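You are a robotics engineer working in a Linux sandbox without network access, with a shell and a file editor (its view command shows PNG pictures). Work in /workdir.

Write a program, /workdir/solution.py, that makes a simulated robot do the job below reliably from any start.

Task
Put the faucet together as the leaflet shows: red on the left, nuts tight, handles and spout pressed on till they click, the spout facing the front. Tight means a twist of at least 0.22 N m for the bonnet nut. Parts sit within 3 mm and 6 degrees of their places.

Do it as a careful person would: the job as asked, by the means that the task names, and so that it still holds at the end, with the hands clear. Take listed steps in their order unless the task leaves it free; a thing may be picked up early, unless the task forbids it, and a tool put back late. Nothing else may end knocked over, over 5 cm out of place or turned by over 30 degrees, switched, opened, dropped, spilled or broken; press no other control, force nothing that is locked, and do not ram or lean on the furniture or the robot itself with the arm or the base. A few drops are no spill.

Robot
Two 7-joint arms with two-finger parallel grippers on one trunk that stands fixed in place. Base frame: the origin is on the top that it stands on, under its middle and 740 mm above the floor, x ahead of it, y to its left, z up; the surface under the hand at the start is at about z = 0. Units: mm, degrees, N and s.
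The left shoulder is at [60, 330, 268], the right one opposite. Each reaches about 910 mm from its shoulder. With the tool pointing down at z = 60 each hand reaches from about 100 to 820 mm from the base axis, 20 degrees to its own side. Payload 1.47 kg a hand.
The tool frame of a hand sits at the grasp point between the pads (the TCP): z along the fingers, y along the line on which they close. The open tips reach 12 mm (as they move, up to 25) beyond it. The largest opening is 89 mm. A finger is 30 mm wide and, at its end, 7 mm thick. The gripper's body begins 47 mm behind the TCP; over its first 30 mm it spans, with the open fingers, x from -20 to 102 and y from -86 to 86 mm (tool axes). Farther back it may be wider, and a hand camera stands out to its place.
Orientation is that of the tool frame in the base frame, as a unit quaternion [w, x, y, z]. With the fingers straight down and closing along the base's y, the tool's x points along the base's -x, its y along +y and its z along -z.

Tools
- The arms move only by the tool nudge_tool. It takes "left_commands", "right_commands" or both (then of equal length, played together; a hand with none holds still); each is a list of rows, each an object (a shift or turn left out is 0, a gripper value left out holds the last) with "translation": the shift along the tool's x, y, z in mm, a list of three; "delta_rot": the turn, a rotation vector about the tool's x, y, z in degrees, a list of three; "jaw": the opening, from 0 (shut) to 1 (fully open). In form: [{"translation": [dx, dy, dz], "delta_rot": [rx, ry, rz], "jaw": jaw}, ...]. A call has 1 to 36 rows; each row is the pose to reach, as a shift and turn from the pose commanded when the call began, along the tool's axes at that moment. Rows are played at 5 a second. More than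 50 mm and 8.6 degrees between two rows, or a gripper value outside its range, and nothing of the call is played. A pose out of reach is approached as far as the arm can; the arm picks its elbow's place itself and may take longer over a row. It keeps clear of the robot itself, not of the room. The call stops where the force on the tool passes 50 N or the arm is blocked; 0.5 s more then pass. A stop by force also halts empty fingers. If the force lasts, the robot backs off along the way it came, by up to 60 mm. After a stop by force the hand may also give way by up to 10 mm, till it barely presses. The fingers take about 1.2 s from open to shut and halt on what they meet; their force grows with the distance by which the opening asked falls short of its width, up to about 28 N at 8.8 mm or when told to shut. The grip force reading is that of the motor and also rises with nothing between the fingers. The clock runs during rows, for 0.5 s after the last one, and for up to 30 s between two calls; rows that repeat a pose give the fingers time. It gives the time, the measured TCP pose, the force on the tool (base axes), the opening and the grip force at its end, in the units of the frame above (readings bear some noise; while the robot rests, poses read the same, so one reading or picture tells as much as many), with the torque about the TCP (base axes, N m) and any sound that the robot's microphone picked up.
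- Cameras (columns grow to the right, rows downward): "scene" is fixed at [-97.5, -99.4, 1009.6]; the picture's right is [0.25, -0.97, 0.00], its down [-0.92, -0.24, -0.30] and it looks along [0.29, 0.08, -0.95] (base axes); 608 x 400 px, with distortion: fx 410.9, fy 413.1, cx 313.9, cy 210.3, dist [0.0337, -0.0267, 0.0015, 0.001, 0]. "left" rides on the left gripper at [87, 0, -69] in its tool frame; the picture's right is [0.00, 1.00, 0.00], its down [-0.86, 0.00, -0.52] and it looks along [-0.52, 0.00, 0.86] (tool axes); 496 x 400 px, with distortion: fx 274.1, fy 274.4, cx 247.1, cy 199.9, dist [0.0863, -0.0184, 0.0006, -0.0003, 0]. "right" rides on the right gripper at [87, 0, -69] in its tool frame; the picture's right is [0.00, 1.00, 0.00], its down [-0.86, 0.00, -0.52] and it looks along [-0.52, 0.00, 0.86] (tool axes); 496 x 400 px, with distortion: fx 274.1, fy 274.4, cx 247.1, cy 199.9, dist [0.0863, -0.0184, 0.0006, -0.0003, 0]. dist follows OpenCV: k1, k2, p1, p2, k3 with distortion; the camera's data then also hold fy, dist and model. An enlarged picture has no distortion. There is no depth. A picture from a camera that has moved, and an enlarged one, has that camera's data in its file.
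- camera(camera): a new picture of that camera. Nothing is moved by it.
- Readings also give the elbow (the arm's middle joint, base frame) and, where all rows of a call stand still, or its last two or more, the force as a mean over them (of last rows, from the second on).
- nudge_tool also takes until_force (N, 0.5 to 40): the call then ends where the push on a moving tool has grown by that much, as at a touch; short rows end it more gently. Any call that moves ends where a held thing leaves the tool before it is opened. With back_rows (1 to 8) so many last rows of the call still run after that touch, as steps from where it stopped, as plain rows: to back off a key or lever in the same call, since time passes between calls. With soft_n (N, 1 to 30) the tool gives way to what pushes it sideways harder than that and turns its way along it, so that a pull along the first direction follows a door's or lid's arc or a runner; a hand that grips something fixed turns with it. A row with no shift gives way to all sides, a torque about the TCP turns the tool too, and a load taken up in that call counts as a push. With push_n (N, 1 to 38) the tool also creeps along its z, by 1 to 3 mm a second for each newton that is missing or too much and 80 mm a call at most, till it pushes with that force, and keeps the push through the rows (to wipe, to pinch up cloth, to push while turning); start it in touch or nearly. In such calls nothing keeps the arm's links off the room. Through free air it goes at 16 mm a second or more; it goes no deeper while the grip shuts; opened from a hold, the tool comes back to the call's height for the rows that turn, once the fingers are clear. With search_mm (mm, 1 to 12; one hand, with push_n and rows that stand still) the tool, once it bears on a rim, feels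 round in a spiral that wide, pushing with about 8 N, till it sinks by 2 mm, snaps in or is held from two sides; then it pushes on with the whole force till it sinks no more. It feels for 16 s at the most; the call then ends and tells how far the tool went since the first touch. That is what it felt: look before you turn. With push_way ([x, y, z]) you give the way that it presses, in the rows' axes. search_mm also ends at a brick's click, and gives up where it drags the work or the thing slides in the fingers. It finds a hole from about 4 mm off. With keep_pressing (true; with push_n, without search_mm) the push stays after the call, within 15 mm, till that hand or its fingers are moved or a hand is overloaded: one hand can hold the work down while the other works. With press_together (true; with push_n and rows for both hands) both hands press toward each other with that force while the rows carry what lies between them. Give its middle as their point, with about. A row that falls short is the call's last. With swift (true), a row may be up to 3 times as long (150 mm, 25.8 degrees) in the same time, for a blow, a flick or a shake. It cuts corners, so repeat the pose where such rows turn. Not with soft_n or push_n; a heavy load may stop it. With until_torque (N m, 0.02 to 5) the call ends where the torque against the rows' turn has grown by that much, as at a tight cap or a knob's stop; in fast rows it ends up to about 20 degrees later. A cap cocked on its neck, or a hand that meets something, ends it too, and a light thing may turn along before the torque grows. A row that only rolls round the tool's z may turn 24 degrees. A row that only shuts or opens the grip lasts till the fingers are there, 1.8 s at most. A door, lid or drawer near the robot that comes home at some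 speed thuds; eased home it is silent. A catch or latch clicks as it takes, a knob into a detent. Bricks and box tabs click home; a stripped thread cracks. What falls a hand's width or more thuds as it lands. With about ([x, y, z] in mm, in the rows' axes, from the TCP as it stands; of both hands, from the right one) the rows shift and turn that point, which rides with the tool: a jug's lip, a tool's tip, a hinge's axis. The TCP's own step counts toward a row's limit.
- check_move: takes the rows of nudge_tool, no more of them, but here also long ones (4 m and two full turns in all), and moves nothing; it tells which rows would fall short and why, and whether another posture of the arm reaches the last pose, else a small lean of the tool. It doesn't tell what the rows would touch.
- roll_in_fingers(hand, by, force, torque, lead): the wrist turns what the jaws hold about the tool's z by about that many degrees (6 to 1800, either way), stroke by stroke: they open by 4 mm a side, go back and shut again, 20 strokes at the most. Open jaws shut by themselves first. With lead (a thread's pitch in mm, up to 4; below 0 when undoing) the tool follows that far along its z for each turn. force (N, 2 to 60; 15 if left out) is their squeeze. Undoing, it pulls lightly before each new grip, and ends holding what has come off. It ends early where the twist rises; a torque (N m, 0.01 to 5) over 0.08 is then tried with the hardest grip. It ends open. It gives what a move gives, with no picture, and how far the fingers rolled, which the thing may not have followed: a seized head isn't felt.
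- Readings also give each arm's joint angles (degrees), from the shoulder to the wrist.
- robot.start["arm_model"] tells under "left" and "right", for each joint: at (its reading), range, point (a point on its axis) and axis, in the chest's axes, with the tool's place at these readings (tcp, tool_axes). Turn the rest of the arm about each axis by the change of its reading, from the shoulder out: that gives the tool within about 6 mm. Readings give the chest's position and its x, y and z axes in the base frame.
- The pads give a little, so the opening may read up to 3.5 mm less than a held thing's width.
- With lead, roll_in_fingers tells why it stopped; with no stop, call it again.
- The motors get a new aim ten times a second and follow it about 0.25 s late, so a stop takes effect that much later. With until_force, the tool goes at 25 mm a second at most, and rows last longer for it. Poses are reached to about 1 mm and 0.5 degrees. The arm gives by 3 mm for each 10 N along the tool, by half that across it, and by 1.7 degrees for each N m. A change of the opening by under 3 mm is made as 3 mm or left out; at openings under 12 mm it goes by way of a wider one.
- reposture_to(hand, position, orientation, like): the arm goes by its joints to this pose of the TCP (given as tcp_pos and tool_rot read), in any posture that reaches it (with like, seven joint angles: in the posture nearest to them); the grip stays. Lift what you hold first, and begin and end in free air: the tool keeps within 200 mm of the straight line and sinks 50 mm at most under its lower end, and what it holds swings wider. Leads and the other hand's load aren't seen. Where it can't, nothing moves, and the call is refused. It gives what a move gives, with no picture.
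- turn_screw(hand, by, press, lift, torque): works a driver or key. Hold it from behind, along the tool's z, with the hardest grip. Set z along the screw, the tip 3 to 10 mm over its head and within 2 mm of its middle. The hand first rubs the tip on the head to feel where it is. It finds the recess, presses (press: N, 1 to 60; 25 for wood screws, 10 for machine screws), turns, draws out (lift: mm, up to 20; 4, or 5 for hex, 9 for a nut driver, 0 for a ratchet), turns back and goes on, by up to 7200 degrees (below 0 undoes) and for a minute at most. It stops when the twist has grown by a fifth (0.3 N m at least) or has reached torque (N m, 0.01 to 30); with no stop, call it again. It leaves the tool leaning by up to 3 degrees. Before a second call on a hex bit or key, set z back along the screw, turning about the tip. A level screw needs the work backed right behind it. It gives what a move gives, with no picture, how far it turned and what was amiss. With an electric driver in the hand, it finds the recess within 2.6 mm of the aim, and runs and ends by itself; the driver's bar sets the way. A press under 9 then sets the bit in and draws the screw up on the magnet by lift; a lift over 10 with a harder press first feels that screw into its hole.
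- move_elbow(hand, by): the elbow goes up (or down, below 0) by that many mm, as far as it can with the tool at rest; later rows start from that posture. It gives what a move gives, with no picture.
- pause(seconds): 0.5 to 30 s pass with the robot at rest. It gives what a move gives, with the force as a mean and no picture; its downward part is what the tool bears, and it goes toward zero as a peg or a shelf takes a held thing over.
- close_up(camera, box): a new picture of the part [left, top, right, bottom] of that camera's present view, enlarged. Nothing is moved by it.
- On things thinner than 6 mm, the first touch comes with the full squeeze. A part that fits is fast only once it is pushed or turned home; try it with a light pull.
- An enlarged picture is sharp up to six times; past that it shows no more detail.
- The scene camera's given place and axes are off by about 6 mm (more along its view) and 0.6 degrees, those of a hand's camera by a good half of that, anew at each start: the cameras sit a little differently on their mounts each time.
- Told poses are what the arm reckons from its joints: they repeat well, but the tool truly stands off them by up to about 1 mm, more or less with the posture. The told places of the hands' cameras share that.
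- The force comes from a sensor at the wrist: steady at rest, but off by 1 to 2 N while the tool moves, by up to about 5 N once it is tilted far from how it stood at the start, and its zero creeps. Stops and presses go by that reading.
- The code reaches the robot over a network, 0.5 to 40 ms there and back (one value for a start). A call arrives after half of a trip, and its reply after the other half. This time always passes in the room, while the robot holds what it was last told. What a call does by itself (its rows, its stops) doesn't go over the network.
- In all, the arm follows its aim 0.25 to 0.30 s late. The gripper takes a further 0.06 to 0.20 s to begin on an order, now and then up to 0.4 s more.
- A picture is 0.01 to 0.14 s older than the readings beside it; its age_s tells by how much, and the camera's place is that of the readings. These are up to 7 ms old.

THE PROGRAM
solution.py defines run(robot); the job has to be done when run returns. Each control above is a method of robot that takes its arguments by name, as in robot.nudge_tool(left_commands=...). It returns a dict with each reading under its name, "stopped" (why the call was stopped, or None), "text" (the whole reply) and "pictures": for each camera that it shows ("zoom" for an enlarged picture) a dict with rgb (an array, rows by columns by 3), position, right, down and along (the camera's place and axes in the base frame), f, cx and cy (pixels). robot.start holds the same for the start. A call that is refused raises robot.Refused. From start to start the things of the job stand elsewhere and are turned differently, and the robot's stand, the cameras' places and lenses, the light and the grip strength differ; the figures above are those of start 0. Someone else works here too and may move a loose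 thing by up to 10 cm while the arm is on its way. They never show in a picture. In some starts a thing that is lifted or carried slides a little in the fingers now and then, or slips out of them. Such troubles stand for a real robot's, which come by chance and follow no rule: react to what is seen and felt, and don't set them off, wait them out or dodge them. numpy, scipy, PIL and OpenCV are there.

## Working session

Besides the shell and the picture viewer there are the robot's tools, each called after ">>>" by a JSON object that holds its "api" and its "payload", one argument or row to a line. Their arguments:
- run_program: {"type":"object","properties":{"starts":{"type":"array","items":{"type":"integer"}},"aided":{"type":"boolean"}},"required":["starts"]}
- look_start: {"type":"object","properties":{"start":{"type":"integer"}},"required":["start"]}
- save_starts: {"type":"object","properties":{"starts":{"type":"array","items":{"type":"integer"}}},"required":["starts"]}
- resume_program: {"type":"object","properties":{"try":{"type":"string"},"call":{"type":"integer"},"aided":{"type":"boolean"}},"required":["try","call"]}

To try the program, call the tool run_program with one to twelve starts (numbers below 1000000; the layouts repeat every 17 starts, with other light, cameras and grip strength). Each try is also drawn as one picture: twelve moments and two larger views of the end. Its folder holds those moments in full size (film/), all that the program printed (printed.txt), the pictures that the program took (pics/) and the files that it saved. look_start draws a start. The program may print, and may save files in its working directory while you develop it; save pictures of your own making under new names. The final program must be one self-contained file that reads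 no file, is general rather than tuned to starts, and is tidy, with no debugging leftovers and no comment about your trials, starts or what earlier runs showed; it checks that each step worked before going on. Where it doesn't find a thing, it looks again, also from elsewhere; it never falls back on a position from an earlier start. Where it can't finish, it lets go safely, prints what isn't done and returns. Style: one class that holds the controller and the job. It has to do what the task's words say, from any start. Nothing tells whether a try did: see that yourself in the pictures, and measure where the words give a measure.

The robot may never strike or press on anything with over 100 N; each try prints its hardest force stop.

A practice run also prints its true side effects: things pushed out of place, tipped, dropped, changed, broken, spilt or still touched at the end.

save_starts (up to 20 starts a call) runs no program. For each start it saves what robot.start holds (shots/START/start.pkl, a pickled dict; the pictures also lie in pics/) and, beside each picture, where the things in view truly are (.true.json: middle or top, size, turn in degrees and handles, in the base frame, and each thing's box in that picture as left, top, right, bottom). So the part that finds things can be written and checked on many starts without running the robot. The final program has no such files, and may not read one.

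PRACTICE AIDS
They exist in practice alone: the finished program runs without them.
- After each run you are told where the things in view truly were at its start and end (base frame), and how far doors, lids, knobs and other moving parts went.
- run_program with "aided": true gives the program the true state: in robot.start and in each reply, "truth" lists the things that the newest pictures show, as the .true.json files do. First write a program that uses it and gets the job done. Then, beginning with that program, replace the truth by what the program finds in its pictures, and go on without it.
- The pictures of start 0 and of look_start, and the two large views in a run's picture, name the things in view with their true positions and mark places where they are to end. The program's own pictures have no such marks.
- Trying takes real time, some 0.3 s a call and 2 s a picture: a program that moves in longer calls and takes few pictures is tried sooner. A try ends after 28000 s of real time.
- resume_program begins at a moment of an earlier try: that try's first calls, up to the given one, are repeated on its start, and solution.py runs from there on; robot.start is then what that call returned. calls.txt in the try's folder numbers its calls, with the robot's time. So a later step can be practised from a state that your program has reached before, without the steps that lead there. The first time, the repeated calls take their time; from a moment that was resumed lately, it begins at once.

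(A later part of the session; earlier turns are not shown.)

>>> {"api": "run_program", "payload": {
  "starts": [7,9,10,11,12,13,14,15,16],
  "aided": true
}}

```text
start 7: the program ran to its end; ended at 64 s after 41 calls; force stops 0; side effects: none; picture: runs/026_start7/film.png
truly, at the start (base frame, mm): hot cartridge middle [465.0, -241.0, 28.0], turned -5.0 degrees; trim bell middle [361.0, -614.0, 18.0], turned 125.0 degrees; cold cartridge middle [209.0, -79.0, 28.0], turned -103.0 degrees; trim bell middle [286.0, -708.0, 18.0], turned -22.0 degrees; spout collar middle [230.0, -305.0, 12.0], turned 83.0 degrees; lift rod middle [358.0, 137.0, 66.0], turned -105.0 degrees; bonnet nut middle [191.0, -405.0, 7.0], turned -78.0 degrees; hot handle middle [490.0, -541.0, 16.0], turned 14.0 degrees; bonnet nut middle [251.0, -460.0, 7.0], turned -103.0 degrees; cold handle middle [478.0, -352.0, 16.0], turned -80.0 degrees; faucet spout middle [396.0, -120.0, 13.0], turned -175.0 degrees; drilled block middle [367.0, 64.0, 14.0], turned -105.0 degrees
truly, at the end (base frame, mm): hot cartridge middle [465.0, -241.0, 28.0], turned -5.0 degrees; trim bell middle [361.0, -614.0, 18.0], turned 125.0 degrees; cold cartridge middle [209.0, -79.0, 28.0], turned -103.0 degrees; trim bell middle [286.0, -708.0, 18.0], turned -22.0 degrees; spout collar middle [230.0, -305.0, 12.0], turned 83.0 degrees; lift rod middle [358.0, 137.0, 66.0], turned -105.0 degrees; bonnet nut middle [191.0, -405.0, 7.0], turned -78.0 degrees; hot handle middle [490.0, -541.0, 16.0], turned 14.0 degrees; bonnet nut middle [251.0, -460.0, 7.0], turned -103.0 degrees; cold handle middle [478.0, -352.0, 16.0], turned -80.0 degrees; faucet spout middle [396.0,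 -120.0, 13.0], turned -175.0 degrees
faucet body: there is no clear way for the hand
faucet body: a move ended early: out of reach
faucet body: a move ended early: out of reach
faucet body: a move ended early: out of reach
faucet body: a move ended early: out of reach
faucet body: a move ended early: out of reach
faucet body: a move ended early: out of reach
faucet body: a move ended early: out of reach
robot: there is no clear way for the hand
Not fitted: hot cartridge, cold cartridge, hot bonnet nut, cold bonnet nut, hot trim bell, cold trim bell, spout collar, hot handle, cold handle, spout, lift rod

start 9: the program ran to its end; ended at 1647 s after 908 calls; force stops 0; side effects: none; picture: runs/026_start9/film.png
truly, at the start (base frame, mm): hot cartridge middle [442.0, -30.0, 12.0], turned -36.0 degrees; trim bell middle [260.0, -515.0, 18.0], turned -112.0 degrees; cold cartridge middle [286.0, -157.0, 28.0], turned -171.0 degrees; trim bell middle [139.0, -106.0, 18.0], turned 63.0 degrees; spout collar middle [557.0, -331.0, 12.0], turned 22.0 degrees; lift rod middle [335.0, 228.0, 66.0], turned -62.0 degrees; bonnet nut middle [222.0, -317.0, 7.0], turned -48.0 degrees; hot handle middle [436.0, -501.0, 16.0], turned -157.0 degrees; bonnet nut middle [295.0, -382.0, 7.0], turned -17.0 degrees; cold handle middle [405.0, -348.0, 16.0], turned -81.0 degrees; faucet spout middle [415.0, -29.0, 20.0], turned 47.0 degrees; leaflet middle [633.0, -46.0, 133.0], turned -90.0 degrees; drilled block middle [391.0, 182.0, 14.0], turned -62.0 degrees
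truly, at the end (base frame, mm): hot cartridge middle [370.0, -99.0, 73.0], turned 68.0 degrees; trim bell middle [370.0, -201.0, 62.0], turned -7.0 degrees; trim bell middle [370.0, -99.0, 62.0], turned 77.0 degrees; spout collar middle [363.0, -149.0, 56.0], turned 96.0 degrees; lift rod middle [393.0, -150.0, 104.0], turned -60.0 degrees; hot handle middle [370.0, -99.0, 101.0], turned -90.0 degrees; cold handle middle [370.0, -201.0, 101.0], turned -91.0 degrees; faucet spout middle [324.0, -152.0, 125.0], turned -88.0 degrees; head cover middle [405.0, 902.0, 50.0], turned -90.0 degrees; head cover middle [405.0, 957.0, 50.0], turned -90.0 degrees; peg board middle [350.0, 985.0, 10.0], turned -90.0 degrees; head cover middle [405.0, 1012.0, 50.0], turned -90.0 degrees
The faucet is put together.

start 10: the program ran to its end; ended at 1314 s after 728 calls; force stops 0; side effects: none; picture: runs/026_start10/film.png
truly, at the start (base frame, mm): hot cartridge middle [282.0, 128.0, 28.0], turned 58.0 degrees; trim bell middle [192.0, -184.0, 18.0], turned -50.0 degrees; cold cartridge middle [187.0, 96.0, 28.0], turned -158.0 degrees; trim bell middle [186.0, -27.0, 18.0], turned 98.0 degrees; spout collar middle [322.0, -324.0, 12.0], turned -34.0 degrees; lift rod middle [284.0, 376.0, 66.0], turned -106.0 degrees; bonnet nut middle [315.0, -97.0, 7.0], turned -97.0 degrees; hot handle middle [539.0, -216.0, 16.0], turned -74.0 degrees; bonnet nut middle [325.0, -188.0, 7.0], turned -57.0 degrees; cold handle middle [477.0, -65.0, 16.0], turned -87.0 degrees; faucet spout middle [276.0, 266.0, 84.0], turned -106.0 degrees; leaflet middle [638.0, 79.0, 133.0], turned -95.0 degrees; drilled block middle [292.0, 303.0, 14.0], turned -106.0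 degrees
truly, at the end (base frame, mm): hot cartridge middle [370.0, 101.0, 73.0], turned 58.0 degrees; trim bell middle [369.0, 102.0, 62.0], turned -81.0 degrees; spout collar middle [362.0, 50.0, 56.0], turned 40.0 degrees; lift rod middle [393.0, 50.0, 104.0], turned -136.0 degrees; bonnet nut middle [370.0, -1.0, 68.0], turned -67.0 degrees; hot handle middle [370.0, 101.0, 101.0], turned 0.0 degrees; bonnet nut middle [370.0, 101.0, 68.0], turned -27.0 degrees; cold handle middle [370.0, -1.0, 101.0], turned 180.0 degrees; faucet spout middle [324.0, 51.0, 125.0], turned -92.0 degrees
cold trim bell: it is no longer where it was
The faucet is put together.

start 11: the program ran to its end; ended at 1859 s after 946 calls; force stops 0; side effects: none; picture: runs/026_start11/film.png
truly, at the start (base frame, mm): hot cartridge middle [473.0, 349.0, 28.0], turned -152.0 degrees; trim bell middle [581.0, -219.0, 18.0], turned -176.0 degrees; cold cartridge middle [274.0, 97.0, 28.0], turned 44.0 degrees; trim bell middle [347.0, -323.0, 18.0], turned -4.0 degrees; spout collar middle [181.0, -304.0, 12.0], turned 5.0 degrees; lift rod middle [323.0, 413.0, 66.0], turned -90.0 degrees; bonnet nut middle [259.0, -120.0, 7.0], turned -92.0 degrees; hot handle middle [448.0, -251.0, 16.0], turned -93.0 degrees; bonnet nut middle [235.0, -226.0, 7.0], turned -128.0 degrees; cold handle middle [396.0, -147.0, 16.0], turned -81.0 degrees; faucet spout middle [407.0, 148.0, 41.0], turned -163.0 degrees; leaflet middle [614.0, 62.0, 133.0], turned -83.0 degrees; drilled block middle [355.0, 341.0, 14.0], turned -90.0 degrees
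truly, at the end (base frame, mm): hot cartridge middle [370.0, 101.0, 73.0], turned -95.0 degrees; trim bell middle [370.0, -1.0, 62.0], turned -143.0 degrees; cold cartridge middle [370.0, -1.0, 73.0], turned 44.0 degrees; trim bell middle [369.0, 101.0, 62.0], turned 55.0 degrees; spout collar middle [363.0, 50.0, 56.0], turned 91.0 degrees; lift rod middle [394.0, 50.0, 104.0], turned -121.0 degrees; bonnet nut middle [370.0, -1.0, 68.0], turned -80.0 degrees; hot handle middle [370.0, 101.0, 101.0], turned 0.0 degrees; cold handle middle [370.0, -1.0, 101.0], turned 0.0 degrees; faucet spout middle [324.0, 49.0, 125.0], turned -88.0 degrees
spout: it is no longer where it was
spout: a move ended early: stopped in row 6 (left hand): the held thing left the tool; the commanded pose is now the measured one
hot cartridge: it stood where neither hand could take it
cold trim bell: a move ended early: stopped in row 13 (right hand): the held thing left the tool; the commanded pose is now the measured one
cold trim bell: it is not in the fingers
The faucet is put together.

start 12: the program ran to its end; ended at 1309 s after 683 calls; force stops 0; side effects: none; picture: runs/026_start12/film.png
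truly, at the start (base frame, mm): hot cartridge middle [279.0, 154.0, 28.0], turned 163.0 degrees; trim bell middle [161.0, 55.0, 18.0], turned -125.0 degrees; cold cartridge middle [252.0, 203.0, 28.0], turned -27.0 degrees; trim bell middle [456.0, -138.0, 18.0], turned -160.0 degrees; spout collar middle [182.0, -73.0, 12.0], turned -96.0 degrees; lift rod middle [421.0, 383.0, 66.0], turned -86.0 degrees; bonnet nut middle [333.0, -192.0, 7.0], turned 67.0 degrees; hot handle middle [349.0, -303.0, 16.0], turned -69.0 degrees; bonnet nut middle [256.0, -247.0, 7.0], turned -106.0 degrees; cold handle middle [404.0, -215.0, 16.0], turned 83.0 degrees; faucet spout middle [451.0, 277.0, 84.0], turned -86.0 degrees; drilled block middle [453.0, 317.0, 14.0], turned -86.0 degrees; leaflet middle [637.0, 110.0, 133.0], turned -89.0 degrees
truly, at the end (base frame, mm): hot cartridge middle [370.0, 101.0, 73.0], turned 162.0 degrees; trim bell middle [370.0, 0.0, 62.0], turned -140.0 degrees; trim bell middle [370.0, 102.0, 62.0], turned -177.0 degrees; spout collar middle [364.0, 49.0, 56.0], turned -92.0 degrees; lift rod middle [393.0, 50.0, 104.0], turned -104.0 degrees; hot handle middle [370.0, 101.0, 101.0], turned 0.0 degrees; cold handle middle [370.0, -1.0, 101.0], turned -180.0 degrees; faucet spout middle [324.0, 49.0, 125.0], turned -89.0 degrees
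hot trim bell: it is no longer where it was
The faucet is put together.

start 13: the program ran to its end; ended at 1858 s after 1013 calls; force stops 0; side effects: none; picture: runs/026_start13/film.png
truly, at the start (base frame, mm): hot cartridge middle [184.0, 246.0, 28.0], turned 72.0 degrees; trim bell middle [86.0, -198.0, 18.0], turned -160.0 degrees; cold cartridge middle [69.0, 218.0, 28.0], turned -155.0 degrees; trim bell middle [141.0, 49.0, 18.0], turned -43.0 degrees; spout collar middle [180.0, 151.0, 12.0], turned 137.0 degrees; lift rod middle [260.0, 482.0, 66.0], turned -74.0 degrees; bonnet nut middle [292.0, -67.0, 7.0], turned -94.0 degrees; hot handle middle [383.0, -236.0, 16.0], turned -74.0 degrees; bonnet nut middle [272.0, -137.0, 7.0], turned -150.0 degrees; cold handle middle [363.0, -145.0, 16.0], turned -47.0 degrees; faucet spout middle [373.0, 373.0, 28.0], turned -13.0 degrees; leaflet middle [595.0, 170.0, 133.0], turned -93.0 degrees; drilled block middle [305.0, 424.0, 14.0], turned -74.0 degrees
truly, at the end (base frame, mm): trim bell middle [320.0, 50.0, 62.0], turned 124.0 degrees; trim bell middle [320.0, 151.0, 62.0], turned -58.0 degrees; spout collar middle [313.0, 100.0, 56.0], turned 143.0 degrees; lift rod middle [340.0, 100.0, 104.0], turned -139.0 degrees; hot handle middle [320.0, 151.0, 101.0], turned 0.0 degrees; cold handle middle [320.0, 49.0, 101.0], turned 0.0 degrees; faucet spout middle [274.0, 98.0, 125.0], turned -88.0 degrees
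cold cartridge: a move ended early: stopped in row 8 (left hand): the held thing left the tool; the commanded pose is now the measured one
cold bonnet nut: it doesn't go onto its seat
The faucet is put together.

start 14: the program ran to its end; ended at 1293 s after 690 calls; force stops 0; side effects: none; picture: runs/026_start14/film.png
truly, at the start (base frame, mm): hot cartridge middle [220.0, 38.0, 28.0], turned -2.0 degrees; trim bell middle [395.0, -123.0, 18.0], turned 59.0 degrees; cold cartridge middle [111.0, 32.0, 28.0], turned -29.0 degrees; trim bell middle [446.0, -400.0, 18.0], turned 164.0 degrees; spout collar middle [484.0, -187.0, 12.0], turned 7.0 degrees; lift rod middle [264.0, 364.0, 66.0], turned -76.0 degrees; bonnet nut middle [247.0, -178.0, 7.0], turned -99.0 degrees; hot handle middle [320.0, -325.0, 16.0], turned -98.0 degrees; bonnet nut middle [163.0, -228.0, 7.0], turned -106.0 degrees; cold handle middle [394.0, -216.0, 16.0], turned -4.0 degrees; faucet spout middle [312.0, 265.0, 84.0], turned -76.0 degrees; leaflet middle [605.0, 105.0, 133.0], turned -85.0 degrees; drilled block middle [307.0, 305.0, 14.0], turned -76.0 degrees
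truly, at the end (base frame, mm): trim bell middle [320.0, 51.0, 62.0], turned 59.0 degrees; trim bell middle [320.0, -51.0, 62.0], turned -120.0 degrees; spout collar middle [313.0, 1.0, 56.0], turned 61.0 degrees; lift rod middle [342.0, 3.0, 104.0], turned -89.0 degrees; bonnet nut middle [320.0, 51.0, 68.0], turned -78.0 degrees; hot handle middle [320.0, 51.0, 101.0], turned 0.0 degrees; cold handle middle [320.0, -51.0, 101.0], turned 90.0 degrees; faucet spout middle [274.0, -1.0, 125.0], turned -88.0 degrees
The faucet is put together.

start 15: the program ran to its end; ended at 1325 s after 737 calls; force stops 0; side effects: none; picture: runs/026_start15/film.png
truly, at the start (base frame, mm): hot cartridge middle [220.0, -8.0, 28.0], turned -166.0 degrees; trim bell middle [284.0, -446.0, 18.0], turned -116.0 degrees; cold cartridge middle [229.0, 51.0, 28.0], turned -136.0 degrees; trim bell middle [39.0, -125.0, 18.0], turned -73.0 degrees; spout collar middle [222.0, -84.0, 12.0], turned -22.0 degrees; lift rod middle [372.0, 260.0, 66.0], turned -83.0 degrees; bonnet nut middle [162.0, -244.0, 7.0], turned -105.0 degrees; hot handle middle [417.0, -336.0, 16.0], turned -75.0 degrees; bonnet nut middle [273.0, -265.0, 7.0], turned -122.0 degrees; cold handle middle [452.0, -174.0, 16.0], turned -82.0 degrees; faucet spout middle [407.0, 156.0, 84.0], turned -83.0 degrees; leaflet middle [614.0, -14.0, 133.0], turned -93.0 degrees; drilled block middle [407.0, 197.0, 14.0], turned -83.0 degrees
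truly, at the end (base frame, mm): trim bell middle [321.0, -101.0, 62.0], turned -24.0 degrees; trim bell middle [320.0, 1.0, 62.0], turned -13.0 degrees; spout collar middle [312.0, -50.0, 56.0], turned -29.0 degrees; lift rod middle [343.0, -51.0, 104.0], turned -70.0 degrees; hot handle middle [320.0, 1.0, 101.0], turned -1.0 degrees; cold handle middle [320.0, -101.0, 101.0], turned -180.0 degrees; faucet spout middle [274.0, -49.0, 125.0], turned -91.0 degrees
The faucet is put together.

start 16: the program ran to its end; ended at 1554 s after 829 calls; force stops 0; side effects: none; picture: runs/026_start16/film.png
truly, at the start (base frame, mm): hot cartridge middle [269.0, -43.0, 28.0], turned 26.0 degrees; trim bell middle [124.0, -129.0, 18.0], turned -56.0 degrees; cold cartridge middle [181.0, 193.0, 28.0], turned 115.0 degrees; trim bell middle [185.0, -32.0, 18.0], turned -50.0 degrees; spout collar middle [400.0, -353.0, 12.0], turned -146.0 degrees; lift rod middle [333.0, 404.0, 66.0], turned -78.0 degrees; bonnet nut middle [398.0, -117.0, 7.0], turned -59.0 degrees; hot handle middle [436.0, -241.0, 16.0], turned 167.0 degrees; bonnet nut middle [278.0, -183.0, 7.0], turned -122.0 degrees; cold handle middle [484.0, -41.0, 16.0], turned -50.0 degrees; faucet spout middle [377.0, 304.0, 84.0], turned -78.0 degrees; leaflet middle [659.0, -26.0, 133.0], turned -90.0 degrees; drilled block middle [374.0, 344.0, 14.0], turned -78.0 degrees
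truly, at the end (base frame, mm): trim bell middle [370.0, -1.0, 62.0], turned -11.0 degrees; trim bell middle [370.0, 101.0, 62.0], turned -36.0 degrees; spout collar middle [363.0, 49.0, 56.0], turned -80.0 degrees; lift rod middle [394.0, 49.0, 104.0], turned -106.0 degrees; bonnet nut middle [370.0, 101.0, 68.0], turned -74.0 degrees; hot handle middle [370.0, 101.0, 101.0], turned -90.0 degrees; cold handle middle [370.0, -1.0, 101.0], turned 1.0 degrees; faucet spout middle [324.0, 49.0, 125.0], turned -88.0 degrees
cold trim bell: a move ended early: stopped in row 9 (left hand): the held thing left the tool; the commanded pose is now the measured one
spout collar: it is not in the fingers
The faucet is put together.
```

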